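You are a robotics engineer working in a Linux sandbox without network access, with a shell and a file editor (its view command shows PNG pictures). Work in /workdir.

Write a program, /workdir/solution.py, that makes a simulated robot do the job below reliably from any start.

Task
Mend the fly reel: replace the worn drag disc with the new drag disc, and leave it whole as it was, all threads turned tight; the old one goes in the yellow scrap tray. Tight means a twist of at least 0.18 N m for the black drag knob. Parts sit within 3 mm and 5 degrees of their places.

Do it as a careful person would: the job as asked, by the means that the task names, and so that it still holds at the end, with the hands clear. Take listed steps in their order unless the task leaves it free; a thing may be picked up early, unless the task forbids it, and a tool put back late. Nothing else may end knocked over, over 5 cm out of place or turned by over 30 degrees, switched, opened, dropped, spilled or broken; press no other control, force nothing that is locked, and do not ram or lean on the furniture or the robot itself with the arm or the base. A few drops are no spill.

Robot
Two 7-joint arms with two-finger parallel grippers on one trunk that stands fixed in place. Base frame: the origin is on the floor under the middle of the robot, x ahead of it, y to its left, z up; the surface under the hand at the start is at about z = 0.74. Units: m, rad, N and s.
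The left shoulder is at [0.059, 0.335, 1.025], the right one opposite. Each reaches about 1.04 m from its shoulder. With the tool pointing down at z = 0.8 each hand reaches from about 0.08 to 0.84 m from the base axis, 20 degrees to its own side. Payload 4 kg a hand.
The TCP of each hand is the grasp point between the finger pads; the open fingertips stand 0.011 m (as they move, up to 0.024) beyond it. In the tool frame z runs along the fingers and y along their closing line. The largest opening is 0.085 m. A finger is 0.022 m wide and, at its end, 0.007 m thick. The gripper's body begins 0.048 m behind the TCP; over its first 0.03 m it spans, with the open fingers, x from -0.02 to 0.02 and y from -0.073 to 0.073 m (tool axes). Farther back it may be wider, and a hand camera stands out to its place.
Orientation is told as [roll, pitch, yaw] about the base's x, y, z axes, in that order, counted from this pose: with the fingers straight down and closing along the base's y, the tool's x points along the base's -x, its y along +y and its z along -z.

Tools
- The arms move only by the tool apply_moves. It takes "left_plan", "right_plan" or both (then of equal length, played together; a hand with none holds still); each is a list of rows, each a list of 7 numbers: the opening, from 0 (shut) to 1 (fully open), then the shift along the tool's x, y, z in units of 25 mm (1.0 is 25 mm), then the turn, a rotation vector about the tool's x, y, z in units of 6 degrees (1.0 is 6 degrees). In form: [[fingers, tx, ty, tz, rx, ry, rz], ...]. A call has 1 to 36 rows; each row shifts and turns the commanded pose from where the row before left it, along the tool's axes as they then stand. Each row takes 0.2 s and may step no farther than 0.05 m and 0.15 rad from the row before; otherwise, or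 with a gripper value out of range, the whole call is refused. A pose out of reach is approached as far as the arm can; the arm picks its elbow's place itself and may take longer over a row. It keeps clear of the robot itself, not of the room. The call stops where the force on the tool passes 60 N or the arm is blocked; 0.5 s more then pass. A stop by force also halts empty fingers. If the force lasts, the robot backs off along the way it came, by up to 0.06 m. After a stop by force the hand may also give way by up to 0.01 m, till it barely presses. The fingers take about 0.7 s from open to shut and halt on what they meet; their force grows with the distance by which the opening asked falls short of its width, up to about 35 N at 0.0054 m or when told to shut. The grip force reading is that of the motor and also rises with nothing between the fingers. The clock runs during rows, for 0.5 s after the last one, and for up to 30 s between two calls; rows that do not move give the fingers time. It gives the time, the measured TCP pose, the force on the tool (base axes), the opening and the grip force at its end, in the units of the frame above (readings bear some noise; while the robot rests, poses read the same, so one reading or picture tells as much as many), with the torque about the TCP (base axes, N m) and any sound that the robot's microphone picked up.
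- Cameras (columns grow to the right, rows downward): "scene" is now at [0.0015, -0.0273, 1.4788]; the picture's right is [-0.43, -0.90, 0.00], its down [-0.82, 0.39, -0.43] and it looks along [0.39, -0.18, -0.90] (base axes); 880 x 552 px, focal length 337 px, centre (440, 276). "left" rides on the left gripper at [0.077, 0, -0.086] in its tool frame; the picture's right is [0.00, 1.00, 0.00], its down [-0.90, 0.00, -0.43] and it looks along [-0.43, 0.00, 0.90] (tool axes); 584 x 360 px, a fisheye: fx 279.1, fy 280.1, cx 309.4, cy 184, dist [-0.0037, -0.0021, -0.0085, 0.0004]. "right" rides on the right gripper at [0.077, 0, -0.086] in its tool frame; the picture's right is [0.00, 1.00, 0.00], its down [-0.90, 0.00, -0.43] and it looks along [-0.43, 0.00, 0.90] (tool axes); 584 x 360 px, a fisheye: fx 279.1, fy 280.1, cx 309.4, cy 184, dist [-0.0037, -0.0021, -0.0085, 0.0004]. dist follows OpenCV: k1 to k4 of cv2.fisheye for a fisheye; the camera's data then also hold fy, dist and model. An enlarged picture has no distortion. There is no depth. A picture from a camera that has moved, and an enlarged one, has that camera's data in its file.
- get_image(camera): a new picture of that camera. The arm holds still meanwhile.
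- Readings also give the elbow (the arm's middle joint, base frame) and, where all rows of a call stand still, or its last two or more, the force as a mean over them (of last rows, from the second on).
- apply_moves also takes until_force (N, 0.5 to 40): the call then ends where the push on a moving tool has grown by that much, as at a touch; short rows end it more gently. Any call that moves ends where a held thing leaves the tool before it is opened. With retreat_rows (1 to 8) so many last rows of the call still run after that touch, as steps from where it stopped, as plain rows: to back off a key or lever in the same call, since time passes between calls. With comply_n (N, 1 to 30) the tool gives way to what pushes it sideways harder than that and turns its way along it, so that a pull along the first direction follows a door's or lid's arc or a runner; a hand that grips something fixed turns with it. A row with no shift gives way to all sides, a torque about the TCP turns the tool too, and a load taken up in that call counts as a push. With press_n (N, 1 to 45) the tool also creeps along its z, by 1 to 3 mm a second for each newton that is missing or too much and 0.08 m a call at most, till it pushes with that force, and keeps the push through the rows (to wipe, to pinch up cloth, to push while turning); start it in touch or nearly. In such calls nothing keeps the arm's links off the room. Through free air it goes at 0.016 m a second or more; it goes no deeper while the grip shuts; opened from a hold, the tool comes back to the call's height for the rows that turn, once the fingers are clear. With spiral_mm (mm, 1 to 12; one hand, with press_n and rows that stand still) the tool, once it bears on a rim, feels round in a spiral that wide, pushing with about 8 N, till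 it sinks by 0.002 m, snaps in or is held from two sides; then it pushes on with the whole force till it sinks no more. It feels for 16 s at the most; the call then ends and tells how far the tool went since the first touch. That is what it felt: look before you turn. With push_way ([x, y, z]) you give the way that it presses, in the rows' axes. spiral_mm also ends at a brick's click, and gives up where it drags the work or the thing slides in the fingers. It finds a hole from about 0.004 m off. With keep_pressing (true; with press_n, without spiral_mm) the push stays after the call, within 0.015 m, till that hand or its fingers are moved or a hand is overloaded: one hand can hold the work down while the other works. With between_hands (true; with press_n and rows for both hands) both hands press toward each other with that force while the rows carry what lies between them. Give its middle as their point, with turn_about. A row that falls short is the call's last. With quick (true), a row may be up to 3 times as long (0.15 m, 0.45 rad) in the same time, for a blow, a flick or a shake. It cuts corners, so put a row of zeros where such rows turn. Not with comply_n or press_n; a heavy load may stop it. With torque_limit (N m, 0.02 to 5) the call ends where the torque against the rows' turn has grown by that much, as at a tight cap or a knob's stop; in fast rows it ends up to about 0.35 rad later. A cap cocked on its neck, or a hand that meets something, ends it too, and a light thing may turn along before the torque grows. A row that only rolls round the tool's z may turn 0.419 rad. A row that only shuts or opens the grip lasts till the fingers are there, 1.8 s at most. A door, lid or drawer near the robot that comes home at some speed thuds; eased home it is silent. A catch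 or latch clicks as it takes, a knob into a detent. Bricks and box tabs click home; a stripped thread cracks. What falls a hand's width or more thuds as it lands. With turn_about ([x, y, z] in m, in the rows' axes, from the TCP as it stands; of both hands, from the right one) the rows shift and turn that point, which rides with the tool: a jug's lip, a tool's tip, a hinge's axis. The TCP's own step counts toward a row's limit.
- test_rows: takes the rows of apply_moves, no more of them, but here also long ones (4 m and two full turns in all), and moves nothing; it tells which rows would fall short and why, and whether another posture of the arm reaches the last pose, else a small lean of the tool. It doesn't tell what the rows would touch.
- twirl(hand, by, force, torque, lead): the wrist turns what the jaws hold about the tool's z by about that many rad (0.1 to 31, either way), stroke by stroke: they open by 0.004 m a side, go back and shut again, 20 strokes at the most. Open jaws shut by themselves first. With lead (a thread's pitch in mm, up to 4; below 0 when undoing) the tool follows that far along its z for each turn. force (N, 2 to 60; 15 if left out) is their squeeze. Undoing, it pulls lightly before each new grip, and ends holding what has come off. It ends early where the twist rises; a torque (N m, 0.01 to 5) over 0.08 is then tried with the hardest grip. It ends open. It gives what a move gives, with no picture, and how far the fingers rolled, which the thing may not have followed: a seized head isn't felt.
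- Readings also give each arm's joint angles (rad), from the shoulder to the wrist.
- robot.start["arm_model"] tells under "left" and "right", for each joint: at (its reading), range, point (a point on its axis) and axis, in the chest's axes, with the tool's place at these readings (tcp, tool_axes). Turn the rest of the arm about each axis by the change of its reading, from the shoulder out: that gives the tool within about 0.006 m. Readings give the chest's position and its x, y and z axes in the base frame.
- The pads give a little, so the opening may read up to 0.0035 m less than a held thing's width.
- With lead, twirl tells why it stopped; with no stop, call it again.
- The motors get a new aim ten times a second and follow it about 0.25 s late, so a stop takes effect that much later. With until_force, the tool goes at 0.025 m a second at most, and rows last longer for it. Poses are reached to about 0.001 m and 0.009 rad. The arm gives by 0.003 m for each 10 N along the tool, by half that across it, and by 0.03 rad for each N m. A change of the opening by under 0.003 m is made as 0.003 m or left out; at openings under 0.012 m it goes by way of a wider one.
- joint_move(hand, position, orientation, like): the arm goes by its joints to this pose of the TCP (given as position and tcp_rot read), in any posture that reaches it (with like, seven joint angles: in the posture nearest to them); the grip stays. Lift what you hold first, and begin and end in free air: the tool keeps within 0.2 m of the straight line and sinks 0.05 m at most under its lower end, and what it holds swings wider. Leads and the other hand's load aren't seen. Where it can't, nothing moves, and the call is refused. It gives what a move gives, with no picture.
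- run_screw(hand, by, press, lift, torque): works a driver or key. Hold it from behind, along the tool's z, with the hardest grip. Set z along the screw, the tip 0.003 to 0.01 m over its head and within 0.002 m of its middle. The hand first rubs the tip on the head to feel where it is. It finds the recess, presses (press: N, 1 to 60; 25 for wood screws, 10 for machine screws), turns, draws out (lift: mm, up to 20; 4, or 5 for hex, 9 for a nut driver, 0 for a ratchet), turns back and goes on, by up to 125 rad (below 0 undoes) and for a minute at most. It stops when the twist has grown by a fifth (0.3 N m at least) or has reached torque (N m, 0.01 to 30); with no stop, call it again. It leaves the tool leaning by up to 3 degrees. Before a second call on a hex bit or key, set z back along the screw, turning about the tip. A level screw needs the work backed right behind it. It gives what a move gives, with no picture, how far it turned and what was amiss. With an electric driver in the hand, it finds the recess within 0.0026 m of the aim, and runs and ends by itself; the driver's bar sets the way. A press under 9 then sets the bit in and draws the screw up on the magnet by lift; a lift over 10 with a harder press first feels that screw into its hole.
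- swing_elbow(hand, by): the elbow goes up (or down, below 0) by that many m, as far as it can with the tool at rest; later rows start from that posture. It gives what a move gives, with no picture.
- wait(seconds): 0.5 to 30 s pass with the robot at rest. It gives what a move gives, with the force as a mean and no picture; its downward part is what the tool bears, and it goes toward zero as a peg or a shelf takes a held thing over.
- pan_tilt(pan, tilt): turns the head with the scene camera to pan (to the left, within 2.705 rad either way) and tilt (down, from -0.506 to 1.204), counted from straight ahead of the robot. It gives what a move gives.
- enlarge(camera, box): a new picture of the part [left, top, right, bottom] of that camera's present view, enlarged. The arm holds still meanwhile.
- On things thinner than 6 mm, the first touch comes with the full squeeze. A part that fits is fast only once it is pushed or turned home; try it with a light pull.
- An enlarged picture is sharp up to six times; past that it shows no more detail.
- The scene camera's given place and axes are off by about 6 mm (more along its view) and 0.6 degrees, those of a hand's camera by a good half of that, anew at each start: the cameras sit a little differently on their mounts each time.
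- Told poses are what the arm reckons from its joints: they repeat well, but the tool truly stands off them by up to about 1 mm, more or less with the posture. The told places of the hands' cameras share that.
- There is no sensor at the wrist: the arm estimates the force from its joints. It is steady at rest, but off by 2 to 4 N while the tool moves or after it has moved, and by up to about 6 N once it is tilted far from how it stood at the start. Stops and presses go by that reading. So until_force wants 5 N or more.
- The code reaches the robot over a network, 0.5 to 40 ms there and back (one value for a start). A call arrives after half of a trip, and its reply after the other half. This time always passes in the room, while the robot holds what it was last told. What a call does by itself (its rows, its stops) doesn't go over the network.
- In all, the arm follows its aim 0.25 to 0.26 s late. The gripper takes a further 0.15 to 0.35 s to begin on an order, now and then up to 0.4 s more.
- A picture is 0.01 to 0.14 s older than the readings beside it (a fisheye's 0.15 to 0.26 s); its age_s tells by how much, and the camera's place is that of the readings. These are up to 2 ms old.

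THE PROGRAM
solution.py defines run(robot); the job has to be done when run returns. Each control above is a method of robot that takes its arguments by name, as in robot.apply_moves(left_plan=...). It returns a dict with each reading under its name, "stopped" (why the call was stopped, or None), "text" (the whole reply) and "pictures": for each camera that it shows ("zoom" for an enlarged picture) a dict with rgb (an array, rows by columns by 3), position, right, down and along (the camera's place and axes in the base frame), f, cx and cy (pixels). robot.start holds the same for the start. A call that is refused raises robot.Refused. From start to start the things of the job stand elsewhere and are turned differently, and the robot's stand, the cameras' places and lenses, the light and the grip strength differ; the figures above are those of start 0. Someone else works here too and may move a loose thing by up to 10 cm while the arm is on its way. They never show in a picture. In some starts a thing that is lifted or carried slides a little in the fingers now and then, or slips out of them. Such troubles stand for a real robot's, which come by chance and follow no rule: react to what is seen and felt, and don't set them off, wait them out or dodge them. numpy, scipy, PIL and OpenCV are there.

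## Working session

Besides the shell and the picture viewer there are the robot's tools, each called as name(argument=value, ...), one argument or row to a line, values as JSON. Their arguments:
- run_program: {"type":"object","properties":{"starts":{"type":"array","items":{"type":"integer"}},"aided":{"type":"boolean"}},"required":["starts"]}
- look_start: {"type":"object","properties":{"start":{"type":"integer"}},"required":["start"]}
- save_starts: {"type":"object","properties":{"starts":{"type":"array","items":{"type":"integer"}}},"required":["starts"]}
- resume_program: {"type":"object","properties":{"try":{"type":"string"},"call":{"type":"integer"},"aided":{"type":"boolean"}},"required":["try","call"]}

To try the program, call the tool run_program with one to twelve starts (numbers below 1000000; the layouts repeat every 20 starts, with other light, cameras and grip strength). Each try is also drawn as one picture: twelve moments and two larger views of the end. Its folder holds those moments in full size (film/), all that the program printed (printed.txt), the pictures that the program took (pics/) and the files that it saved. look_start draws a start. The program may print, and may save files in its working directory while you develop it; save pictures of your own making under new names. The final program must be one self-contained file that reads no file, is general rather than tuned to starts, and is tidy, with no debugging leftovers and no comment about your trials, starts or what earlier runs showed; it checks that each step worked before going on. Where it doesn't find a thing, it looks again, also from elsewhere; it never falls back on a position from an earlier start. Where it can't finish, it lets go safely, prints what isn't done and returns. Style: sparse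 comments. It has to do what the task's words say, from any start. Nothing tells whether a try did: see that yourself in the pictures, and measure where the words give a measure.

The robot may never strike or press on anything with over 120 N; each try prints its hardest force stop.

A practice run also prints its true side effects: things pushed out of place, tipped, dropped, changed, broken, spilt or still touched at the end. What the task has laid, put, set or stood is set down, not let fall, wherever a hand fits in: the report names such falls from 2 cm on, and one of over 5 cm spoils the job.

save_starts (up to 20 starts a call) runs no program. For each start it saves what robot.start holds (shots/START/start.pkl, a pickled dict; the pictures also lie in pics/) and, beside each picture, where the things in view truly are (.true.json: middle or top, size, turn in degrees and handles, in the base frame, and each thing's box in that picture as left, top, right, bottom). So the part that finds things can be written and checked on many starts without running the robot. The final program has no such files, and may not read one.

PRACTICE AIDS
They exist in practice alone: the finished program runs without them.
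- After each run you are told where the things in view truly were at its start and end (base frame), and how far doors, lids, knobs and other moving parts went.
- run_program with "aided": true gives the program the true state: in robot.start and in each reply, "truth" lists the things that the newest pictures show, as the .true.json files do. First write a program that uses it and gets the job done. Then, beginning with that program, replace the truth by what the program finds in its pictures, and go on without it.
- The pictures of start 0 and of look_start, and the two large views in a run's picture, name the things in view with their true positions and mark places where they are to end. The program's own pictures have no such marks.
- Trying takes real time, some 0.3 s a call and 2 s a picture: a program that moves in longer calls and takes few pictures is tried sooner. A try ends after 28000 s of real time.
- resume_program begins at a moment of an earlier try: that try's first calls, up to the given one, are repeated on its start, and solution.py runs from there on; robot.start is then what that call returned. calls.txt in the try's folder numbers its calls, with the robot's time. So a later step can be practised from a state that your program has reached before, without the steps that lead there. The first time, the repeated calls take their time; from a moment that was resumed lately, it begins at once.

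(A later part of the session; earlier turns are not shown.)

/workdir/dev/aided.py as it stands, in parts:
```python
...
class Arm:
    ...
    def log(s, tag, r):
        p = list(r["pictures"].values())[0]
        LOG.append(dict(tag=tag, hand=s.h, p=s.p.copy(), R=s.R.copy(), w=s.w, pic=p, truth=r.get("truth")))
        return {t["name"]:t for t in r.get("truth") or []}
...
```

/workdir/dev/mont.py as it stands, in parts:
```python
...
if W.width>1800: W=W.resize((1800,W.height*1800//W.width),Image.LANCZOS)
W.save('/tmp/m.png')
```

```bash
cd /workdir && cat > dev/ds.py <<'E'
import pickle, numpy as np
def load(run): return pickle.load(open(f"/workdir/runs/{run}/log.pkl","rb"))
E
python3 - <<'E'
import sys; sys.path.insert(0,'dev')
from ds import *
L=load("010_start1")
for i,e in enumerate(L):
    p=e['pic']; print(i,e['tag'],e['hand'],p['rgb'].shape,round(p['f']),np.round(e['p'],3),round(e['w'],4))
print({k:v for k,v in L[3]['pic'].items() if k!='rgb'})
print({k:v for k,v in L[2]['pic'].items() if k!='rgb'})
print({k:v for k,v in L[1]['pic'].items() if k!='rgb'})
for t in L[1]['truth']: print(t)
E
```

```text
0 survey wide left (552, 880, 3) 370 [0.399 0.421 0.98 ] 0.0851
1 survey left (552, 880, 3) 1017 [0.399 0.421 0.98 ] 0.0851
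2 wide spool left (360, 584, 3) 279 [0.536 0.042 0.876] 0.0851
3 near spool left (584, 584, 3) 1068 [0.536 0.042 0.876] 0.0851
4 calib left (584, 584, 3) 1124 [0.565 0.036 0.87 ] 0.0851
5 calib left (584, 584, 3) 1116 [0.546 0.071 0.87 ] 0.0851
6 calib left (584, 584, 3) 1404 [0.513 0.031 0.93 ] 0.0851
7 wide knob left (360, 584, 3) 279 [0.536 0.042 0.901] 0.0851
8 near knob left (584, 584, 3) 1648 [0.536 0.042 0.901] 0.0851
9 held knob left (584, 584, 3) 1187 [0.556 0.055 0.857] 0.0292
10 held knob left (584, 584, 3) 1187 [0.398 0.065 0.857] 0.0292
11 wide spool left (360, 584, 3) 279 [0.535 0.043 0.877] 0.076
12 near spool left (584, 584, 3) 1058 [0.535 0.043 0.877] 0.076
13 held spool left (584, 584, 3) 685 [0.557 0.054 0.846] 0.0596
14 held spool left (584, 584, 3) 685 [ 0.438 -0.009  0.846] 0.0596
15 wide plate left (360, 584, 3) 279 [0.534 0.042 0.869] 0.0527
16 near plate left (584, 584, 3) 1441 [0.534 0.042 0.869] 0.0527
17 held plate left (584, 584, 3) 1066 [0.557 0.054 0.844] 0.0367
18 held plate left (584, 584, 3) 1066 [ 0.478 -0.085  0.844] 0.0367
19 wide worn left (360, 584, 3) 279 [0.534 0.042 0.861] 0.058
20 near worn left (584, 584, 3) 1339 [0.534 0.042 0.861] 0.058
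21 held worn left (584, 584, 3) 981 [0.557 0.052 0.843] 0.0419
22 held worn left (584, 584, 3) 981 [ 0.457 -0.136  0.843] 0.0419
23 wide worn right (360, 584, 3) 279 [ 0.462 -0.284  1.011] 0.0583
24 near worn right (584, 584, 3) 2179 [ 0.462 -0.284  1.011] 0.0583
25 held worn right (584, 584, 3) 981 [ 0.444 -0.25   0.843] 0.0
26 lost worn right (360, 584, 3) 279 [ 0.444 -0.25   0.843] 0.0
27 after loss wide left (552, 880, 3) 370 [0.4   0.42  0.979] 0.054
28 after loss left (552, 880, 3) 1017 [0.4   0.42  0.979] 0.054
29 wide worn right (360, 584, 3) 279 [ 0.442 -0.25   0.901] 0.0583
30 near worn right (584, 584, 3) 2179 [ 0.442 -0.25   0.901] 0.0583
31 held worn right (584, 584, 3) 981 [ 0.44  -0.248  0.842] 0.0
32 lost worn right (360, 584, 3) 279 [ 0.44  -0.248  0.842] 0.0
33 after loss wide left (552, 880, 3) 370 [0.4   0.42  0.979] 0.054
34 after loss left (552, 880, 3) 1017 [0.4   0.42  0.979] 0.054
35 wide worn right (360, 584, 3) 279 [ 0.438 -0.247  0.899] 0.0583
36 near worn right (584, 584, 3) 2179 [ 0.438 -0.247  0.899] 0.0583
37 held worn right (584, 584, 3) 981 [ 0.437 -0.245  0.844] 0.0
38 lost worn right (360, 584, 3) 279 [ 0.437 -0.245  0.844] 0.0
39 after loss wide left (552, 880, 3) 370 [0.4   0.42  0.979] 0.054
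40 after loss left (552, 880, 3) 1017 [0.4   0.42  0.979] 0.054
41 wide new left (360, 584, 3) 279 [0.598 0.232 0.86 ] 0.058
42 near new left (584, 584, 3) 1478 [0.598 0.232 0.86 ] 0.058
43 held new left (584, 584, 3) 981 [0.618 0.245 0.844] 0.0412
44 reel for new left (584, 584, 3) 884 [0.525 0.039 0.852] 0.0412
45 held new left (584, 584, 3) 981 [0.525 0.039 0.852] 0.0412
46 seated new left (584, 584, 3) 1172 [0.556 0.054 0.866] 0.054
47 wide plate left (360, 584, 3) 279 [ 0.456 -0.095  0.86 ] 0.054
48 near plate left (584, 584, 3) 1746 [ 0.456 -0.095  0.86 ] 0.054
49 held plate left (584, 584, 3) 1066 [ 0.478 -0.083  0.844] 0.0367
50 reel for plate left (584, 584, 3) 895 [0.526 0.038 0.855] 0.0367
51 held plate left (584, 584, 3) 1074 [0.526 0.038 0.855] 0.0367
52 seated plate left (584, 584, 3) 1156 [0.557 0.054 0.87 ] 0.0488
53 wide spool left (360, 584, 3) 279 [ 0.416 -0.022  0.861] 0.076
54 near spool left (584, 584, 3) 1180 [ 0.416 -0.022  0.861] 0.076
55 held spool left (584, 584, 3) 685 [ 0.439 -0.01   0.847] 0.0596
56 reel for spool left (584, 584, 3) 900 [0.525 0.038 0.856] 0.0596
57 held spool left (584, 584, 3) 685 [0.525 0.038 0.856] 0.0596
58 seated spool left (584, 584, 3) 1111 [0.558 0.056 0.87 ] 0.0727
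59 wide knob left (360, 584, 3) 279 [0.376 0.055 0.86 ] 0.0448
60 near knob left (584, 584, 3) 1837 [0.376 0.055 0.86 ] 0.0448
61 held knob left (584, 584, 3) 1187 [0.398 0.066 0.857] 0.0292
62 reel for knob left (584, 584, 3) 954 [0.527 0.038 0.866] 0.0292
63 held knob left (584, 584, 3) 1187 [0.527 0.038 0.866] 0.0292
64 wide knob left (360, 584, 3) 279 [0.534 0.042 0.901] 0.0436
65 near knob left (584, 584, 3) 1628 [0.534 0.042 0.901] 0.0436
66 end wide left (552, 880, 3) 370 [0.4   0.419 0.98 ] 0.0436
67 end left (552, 880, 3) 1017 [0.4   0.419 0.98 ] 0.0436
{'position': array([0.6023, 0.0784, 0.9632]), 'right': array([ 0.4715, -0.8818, -0.0022]), 'down': array([-0.7958, -0.4266,  0.4298]), 'along': array([-0.38  , -0.2008, -0.903 ]), 'f': 1067.5, 'cx': 295.6, 'cy': 439.0, 'age_s': 0.23}
{'position': array([0.6025, 0.0781, 0.9633]), 'right': array([ 0.4711, -0.882 , -0.0029]), 'down': array([-0.7958, -0.4265,  0.4297]), 'along': array([-0.3803, -0.2001, -0.9029]), 'f': 279.1, 'cx': 309.4, 'cy': 184.0, 'fy': 280.1, 'dist': array([-0.0037, -0.0021, -0.0085,  0.0004]), 'model': 'fisheye', 'age_s': 0.234}
{'position': array([2.3100e-02, 1.0000e-04, 1.4952e+00]), 'right': array([ 0.0015, -1.    ,  0.    ]), 'down': array([-0.7837, -0.0012, -0.6212]), 'along': array([ 0.6212,  0.0009, -0.7837]), 'f': 1016.9, 'cx': 440.0, 'cy': 320.0, 'age_s': 0.015}
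{'name': 'fly reel frame', 'centre': [0.569, 0.061, 0.774], 'size': [0.18, 0.125, 0.069], 'yaw': -62.0, 'tilt': 0, 'foot_top_z': [0.74, 0.809]}
{'name': 'new drag disc', 'centre': [0.619, 0.244, 0.761], 'size': [0.042, 0.042, 0.009], 'yaw': -100.0, 'tilt': 0, 'foot_top_z': [0.757, 0.766]}
{'name': 'gold reel spool', 'centre': [0.557, 0.054, 0.794], 'size': [0.06, 0.06, 0.035], 'yaw': -62.0, 'tilt': 0, 'foot_top_z': [0.777, 0.812]}
{'name': 'black drag knob', 'centre': [0.557, 0.054, 0.814], 'size': [0.029, 0.029, 0.024], 'yaw': -62.0, 'tilt': 0, 'foot_top_z': [0.802, 0.826]}
{'name': 'worn tray', 'top': [0.692, -0.141, 0.744], 'size': [0.114, 0.104], 'yaw': -81.0}
{'name': 'reel parts board', 'centre': [0.664, 0.292, 0.751], 'size': [0.19, 0.15, 0.022], 'yaw': -100.0, 'tilt': 0, 'foot_top_z': [0.74, 0.762]}
{'name': 'yellow scrap tray', 'centre': [0.692, -0.141, 0.751], 'size': [0.12, 0.11, 0.022], 'yaw': -81.0, 'tilt': 0, 'foot_top_z': [0.74, 0.762]}
{'name': 'orange club t-shirt', 'centre': [0.739, -0.436, 0.779], 'corners': [[0.642, -0.474, 0.758], [0.813, -0.512, 0.753], [0.839, -0.395, 0.746], [0.687, -0.348, 0.754]], 'top_z': 0.86, 'own_corners': [[0.642, -0.451, 0.746], [0.732, -0.469, 0.746], [0.812, -0.499, 0.745], [0.703, -0.354, 0.745]], 'lies_open': 0.21, 'neck': [0.838, -0.399, 0.755]}
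{'name': 'shirt basket', 'centre': [0.74, -0.44, 0.772], 'size': [0.205, 0.225, 0.065], 'yaw': -90.0, 'tilt': 0, 'foot_top_z': [0.74, 0.805]}
```

View /workdir/runs/010_start1/film.png

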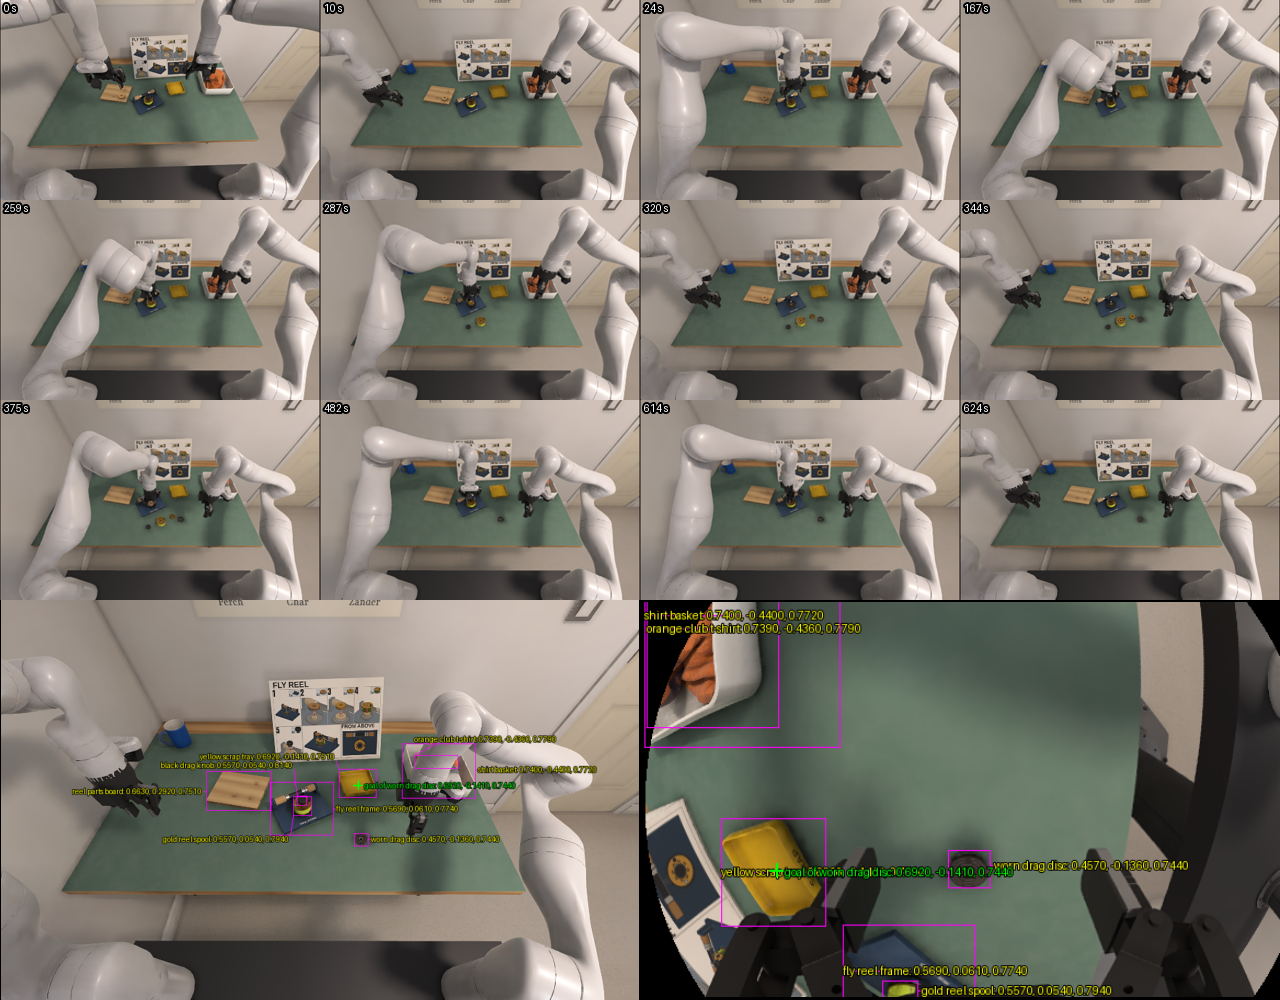

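```bash
cd /workdir && cat > dev/sheet.py <<'E'
import sys; sys.path.insert(0,'/workdir/dev')
from ds import *
import cv2
def sheet(ims, n, size=440, out='/tmp/m.png', labels=None):
    tiles=[]
    for i,im in enumerate(ims):
        s=size/max(im.shape[:2]); t=cv2.resize(im,None,fx=s,fy=s,interpolation=cv2.INTER_AREA if s<1 else cv2.INTER_CUBIC)
        if t.ndim==2: t=np.dstack([t]*3)
        t=np.ascontiguousarray(t)
        if labels: cv2.putText(t,str(labels[i]),(4,14),0,0.5,(255,255,255),1)
        tiles.append(t)
    h=max(t.shape[0] for t in tiles); w=max(t.shape[1] for t in tiles)
    W=np.zeros((h*((len(tiles)+n-1)//n),w*n,3),np.uint8)
    for i,t in enumerate(tiles): W[(i//n)*h:(i//n)*h+t.shape[0],(i%n)*w:(i%n)*w+t.shape[1]]=t
    cv2.imwrite(out,W[...,::-1])
if __name__=="__main__":
    L=load(sys.argv[1]); idx=[int(a) for a in sys.argv[3:]]
    sheet([L[i]['pic']['rgb'] for i in idx],int(sys.argv[2]),labels=[f"{i} {L[i]['tag']}" for i in idx])
E
python3 dev/sheet.py 010_start1 4 3 4 8 9 12 13 16 17 20 21 42 43
```

```text
(no output)
```

View /tmp/m.png

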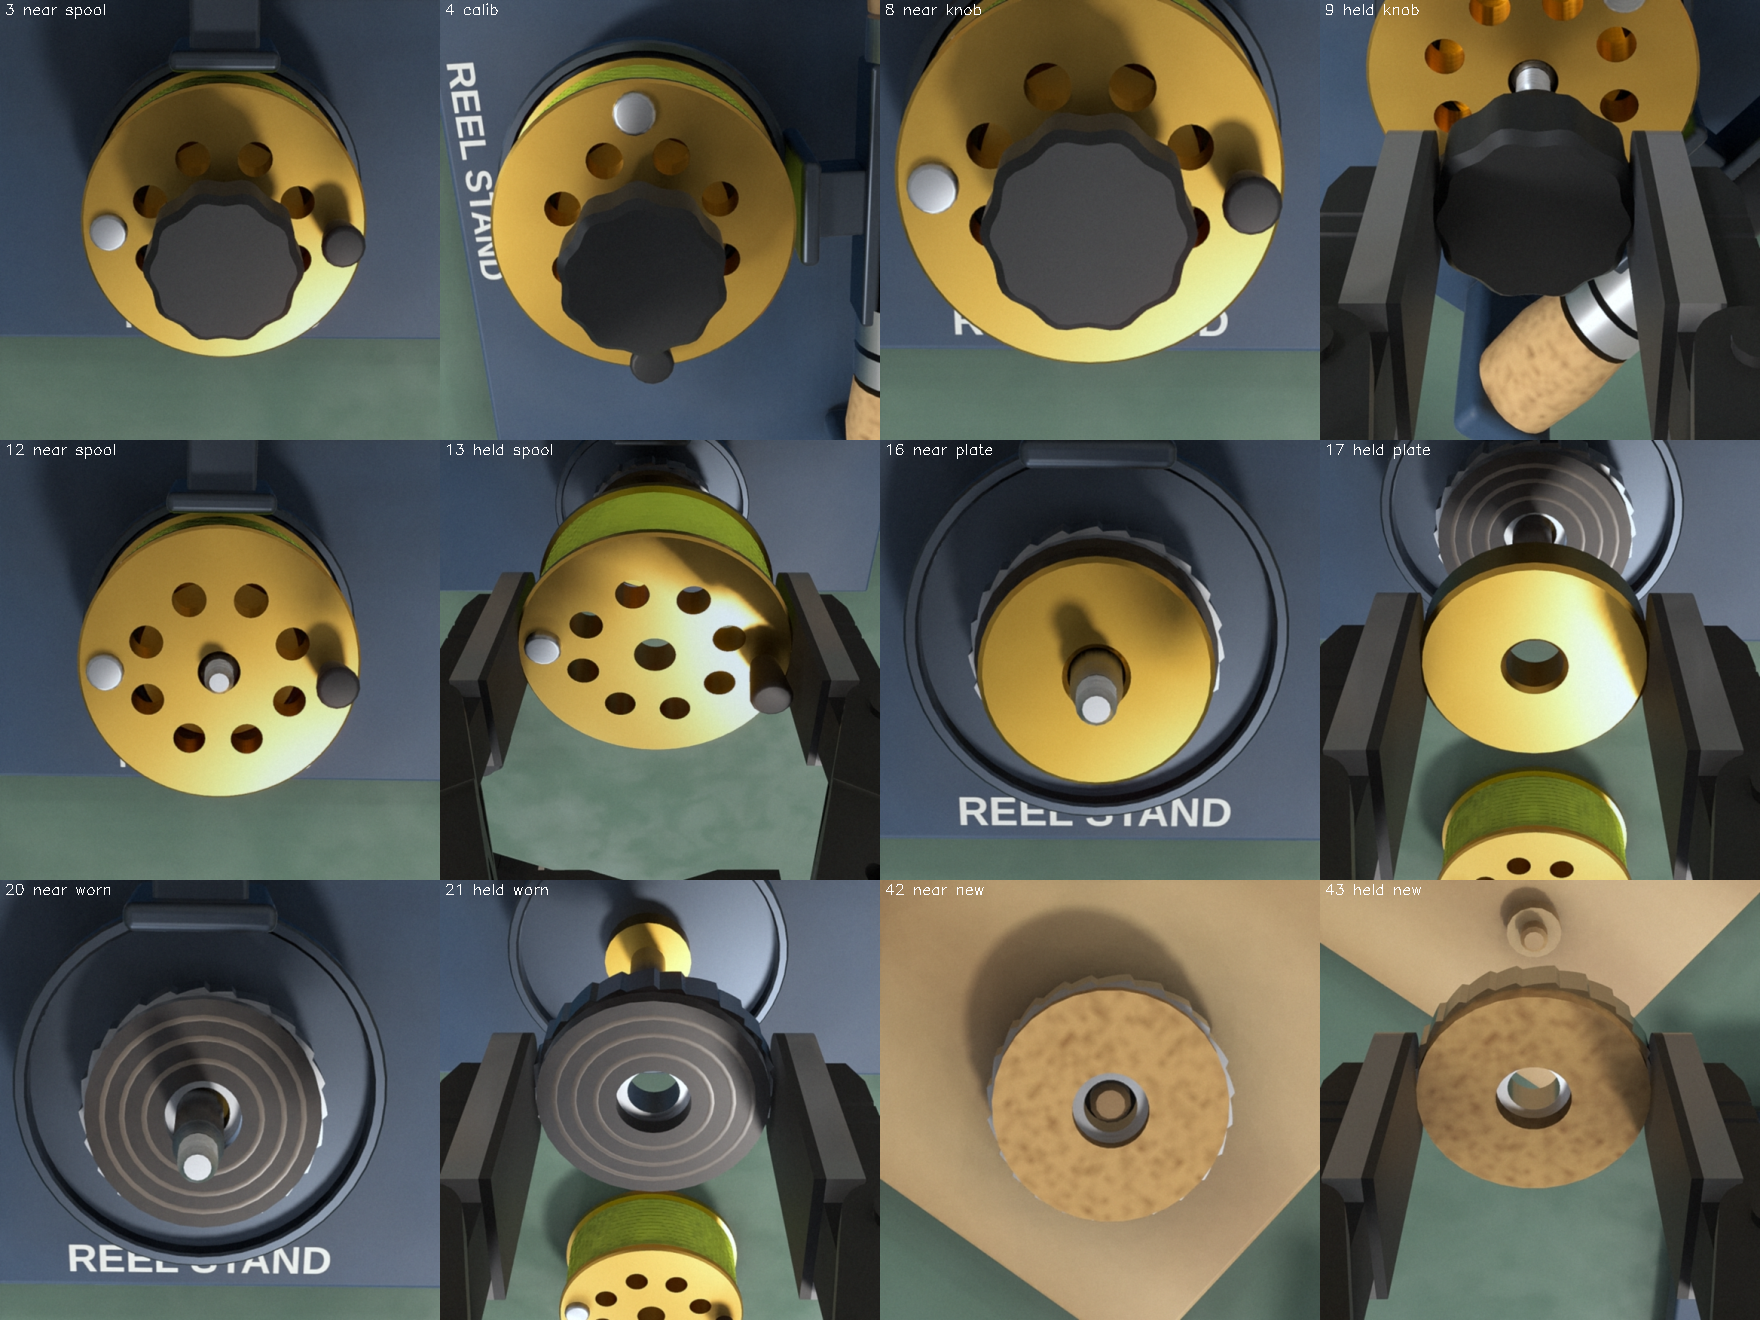

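```bash
cd /workdir && python3 dev/sheet.py 010_start2 4 $(python3 - <<'E'
import sys; sys.path.insert(0,'dev')
from ds import *
L=load("010_start2")
print(*[i for i,e in enumerate(L) if e['tag'].startswith(("reel for","seated"))], *[i for i,e in enumerate(L) if e['tag'] in ("near knob","held knob")][-4:], [i for i,e in enumerate(L) if e['tag']=="near plate"][-1])
E
); cp /tmp/m.png /tmp/m1.png; python3 - <<'E'
import sys; sys.path.insert(0,'/workdir/dev')
from sheet import *
L=load("010_start6")
idx=[i for i,e in enumerate(L) if e['tag'].startswith("wide")][:12]
sheet([L[i]['pic']['rgb'] for i in idx],3,size=584,labels=[f"{i} {L[i]['tag']}" for i in idx])
E
```

```text
(no output)
```

View /tmp/m1.png

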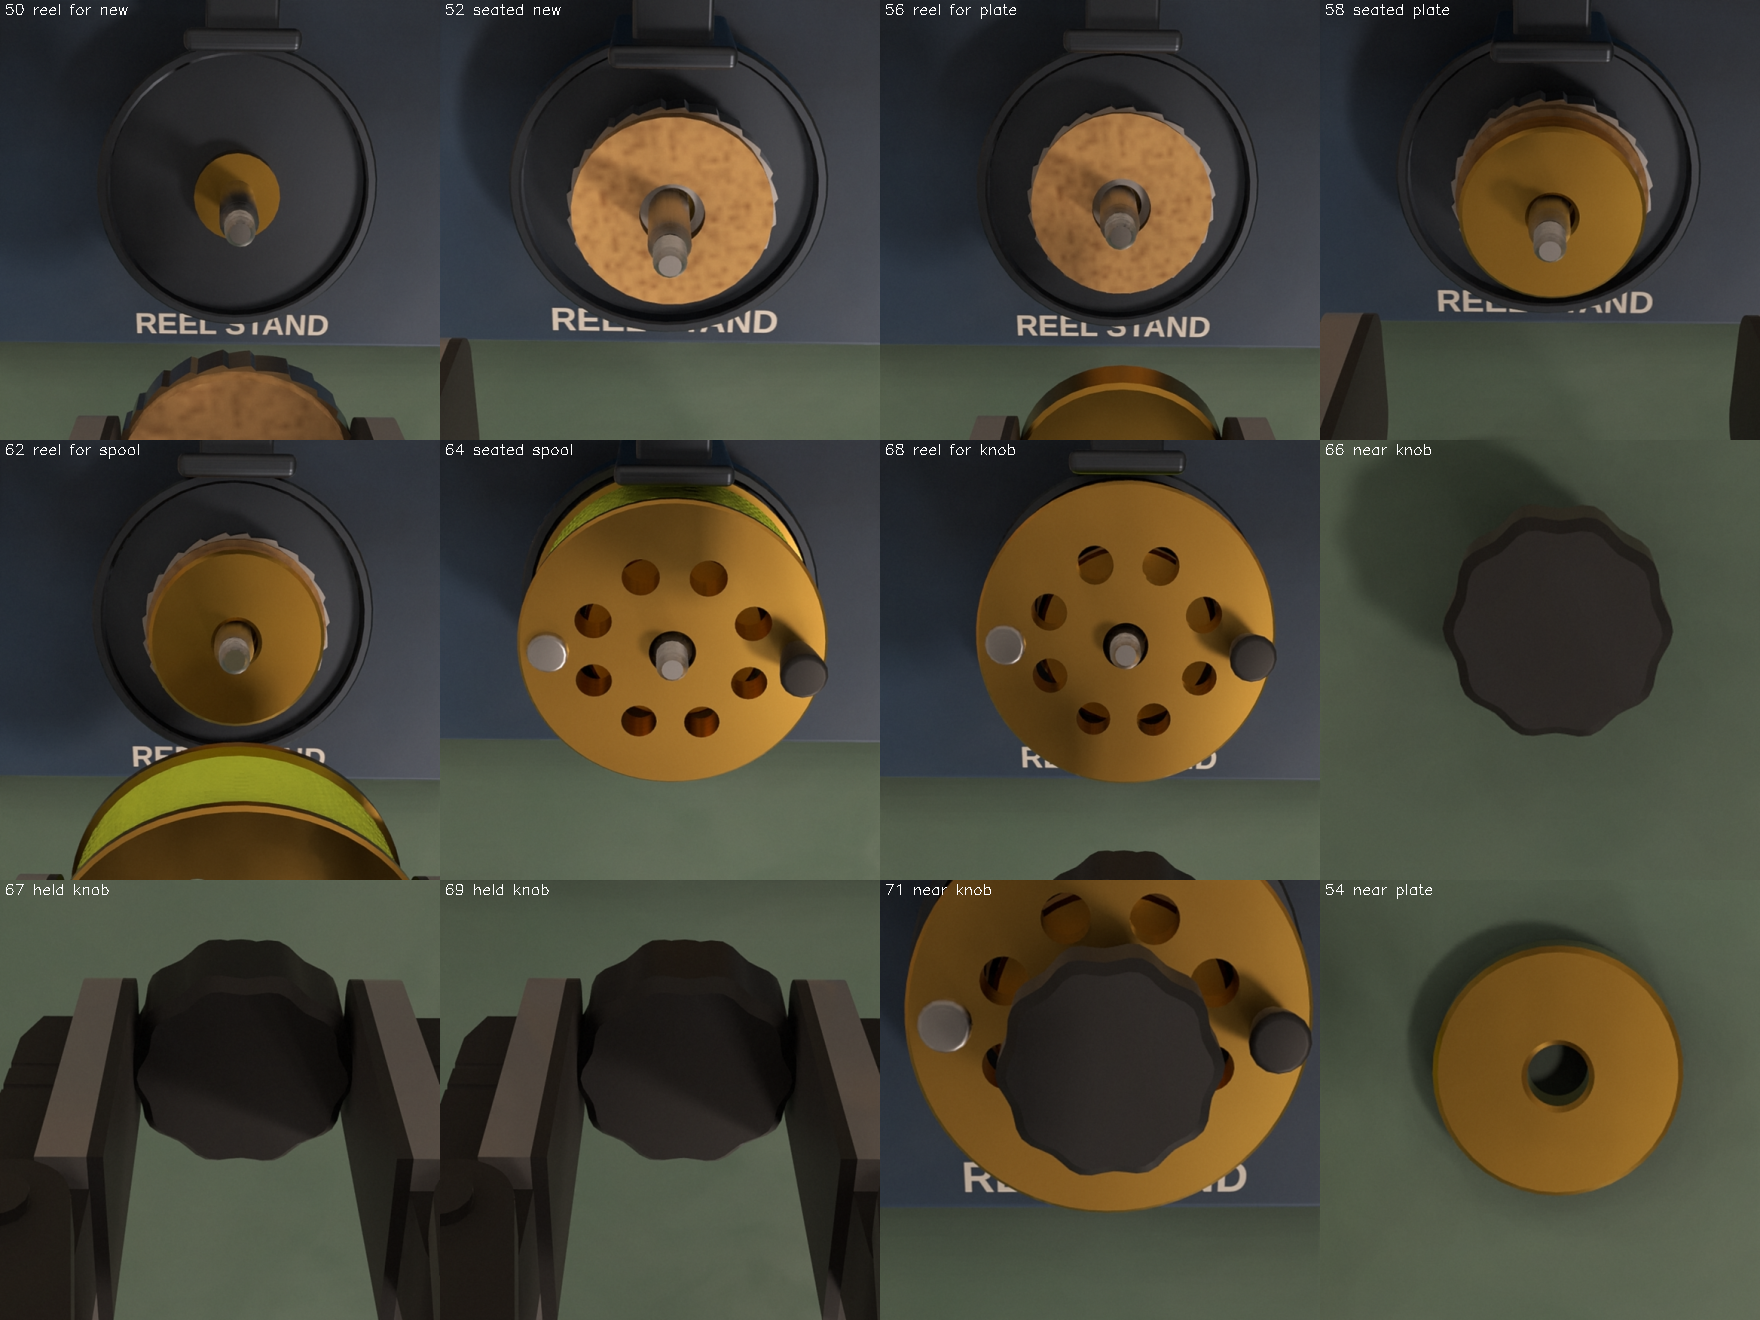

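View /tmp/m.png

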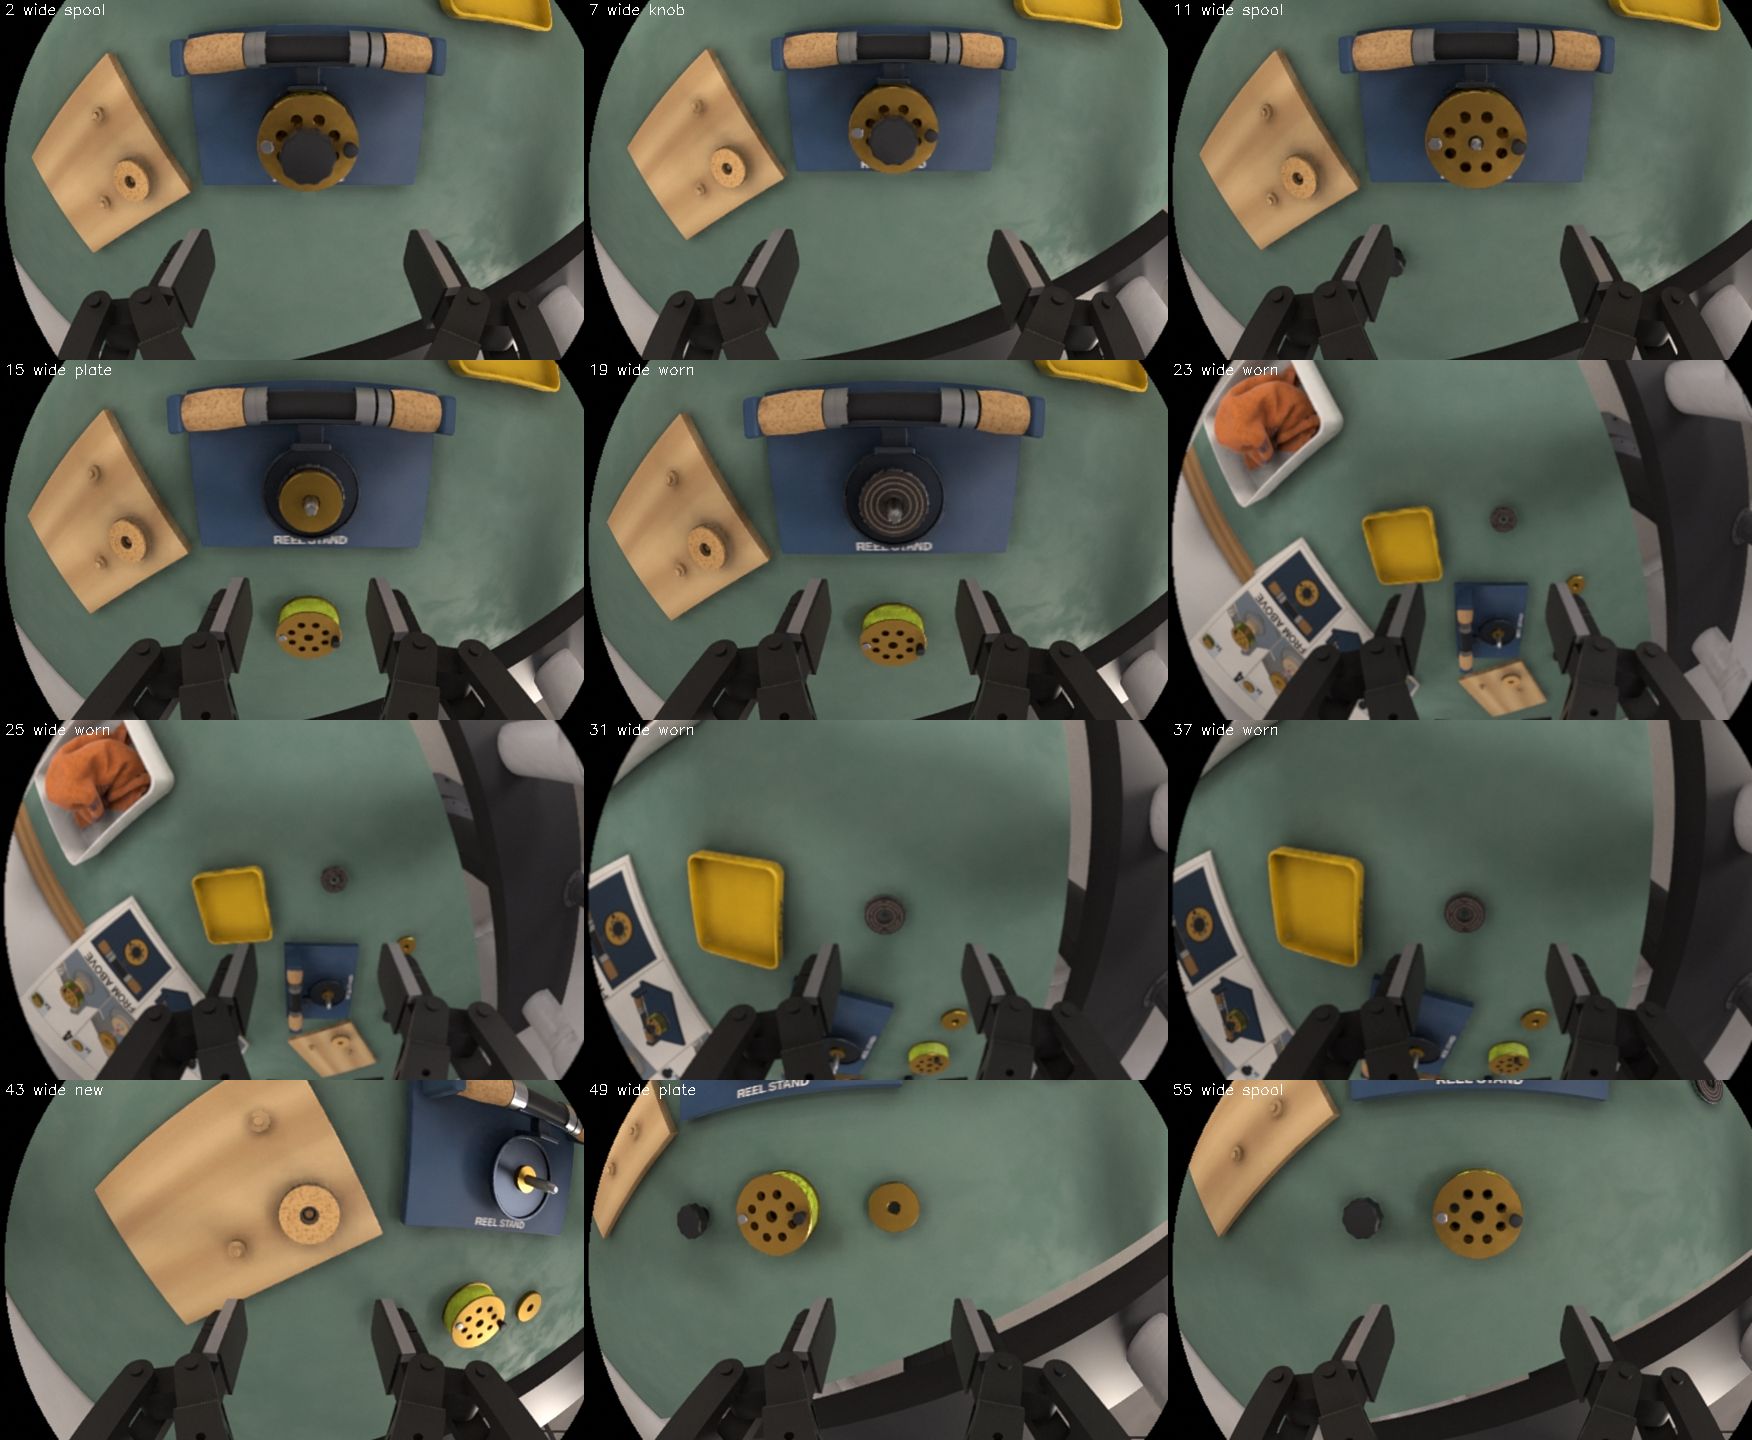

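```bash
cd /workdir && python3 - <<'E'
import sys; sys.path.insert(0,'/workdir/dev')
from sheet import *
ims=[]
for r in ("010_start1","010_start2","010_start4","010_start6"):
    L=load(r); ims.append(L[0]['pic']['rgb'])
sheet(ims,2,size=880)
E
cp /tmp/m.png /tmp/m1.png
python3 - <<'E'
import sys; sys.path.insert(0,'/workdir/dev')
from sheet import *
ims=[]
for r in ("010_start1","010_start2","010_start4","010_start6"):
    L=load(r); ims.append(L[1]['pic']['rgb'])
sheet(ims,2,size=880)
E
grep -h "twirl" runs/010_start6/printed.txt | cut -c1-260
```

```text
twirl left t 109.0 p [ 0.536  -0.0701  0.8419] rot [-0.007, 0.009, 3.086] w 0.044 F [-0.5  0.3 -0.7] Mz -0.02 q3,7 [-0.091 -0.7  ]  {'fingers rolled': -13.003, 'strokes': 6}
twirl left t 184.8 p [ 0.5363 -0.0702  0.8444] rot [-0.011, -0.004, -2.765] w 0.044 F [-0.7  0.6  0. ] Mz 0.0 q3,7 [ 0.079 -1.037]  {'fingers rolled': -13.003, 'strokes': 6}
twirl left t 258.0 p [ 0.536  -0.0701  0.8526] rot [-0.005, 0.01, -2.328] w 0.0292 F [-1.1  1.3 -1.2] Mz -0.15 q3,7 [ 0.204 -1.419] it has come off its thread and is still held {'fingers rolled': -13.003, 'strokes': 6}
twirl left t 497.6 p [ 0.5368 -0.07    0.8415] rot [0.014, 0.002, 2.224] w 0.044 F [ 0.3  0.8 -1.1] Mz 0.08 q3,7 [-0.346  0.058]  {'hardest press of base, trunk or arm so far': '104 N', 'stops so far': 1, 'fingers rolled': 13.003, 'strokes': 6}
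twirl left t 560.2 p [ 0.5362 -0.07    0.8418] rot [-0.01, -0.014, 1.784] w 0.044 F [-1.   0.3 -0.5] Mz 0.16 q3,7 [-0.255  0.515]  {'hardest press of base, trunk or arm so far': '104 N', 'stops so far': 1, 'fingers rolled': 13.003, 'strokes': 6}
twirl left t 631.3 p [ 0.5365 -0.0701  0.8401] rot [0.01, 0.0, 1.824] w 0.0436 F [-0.9  1.8 -1. ] Mz 0.06 q3,7 [-0.223  0.515] the twist at the wrist rose to the torque asked for {'hardest press of base, trunk or arm so far': '104 N', 'stops so far': 1, 'finge
```

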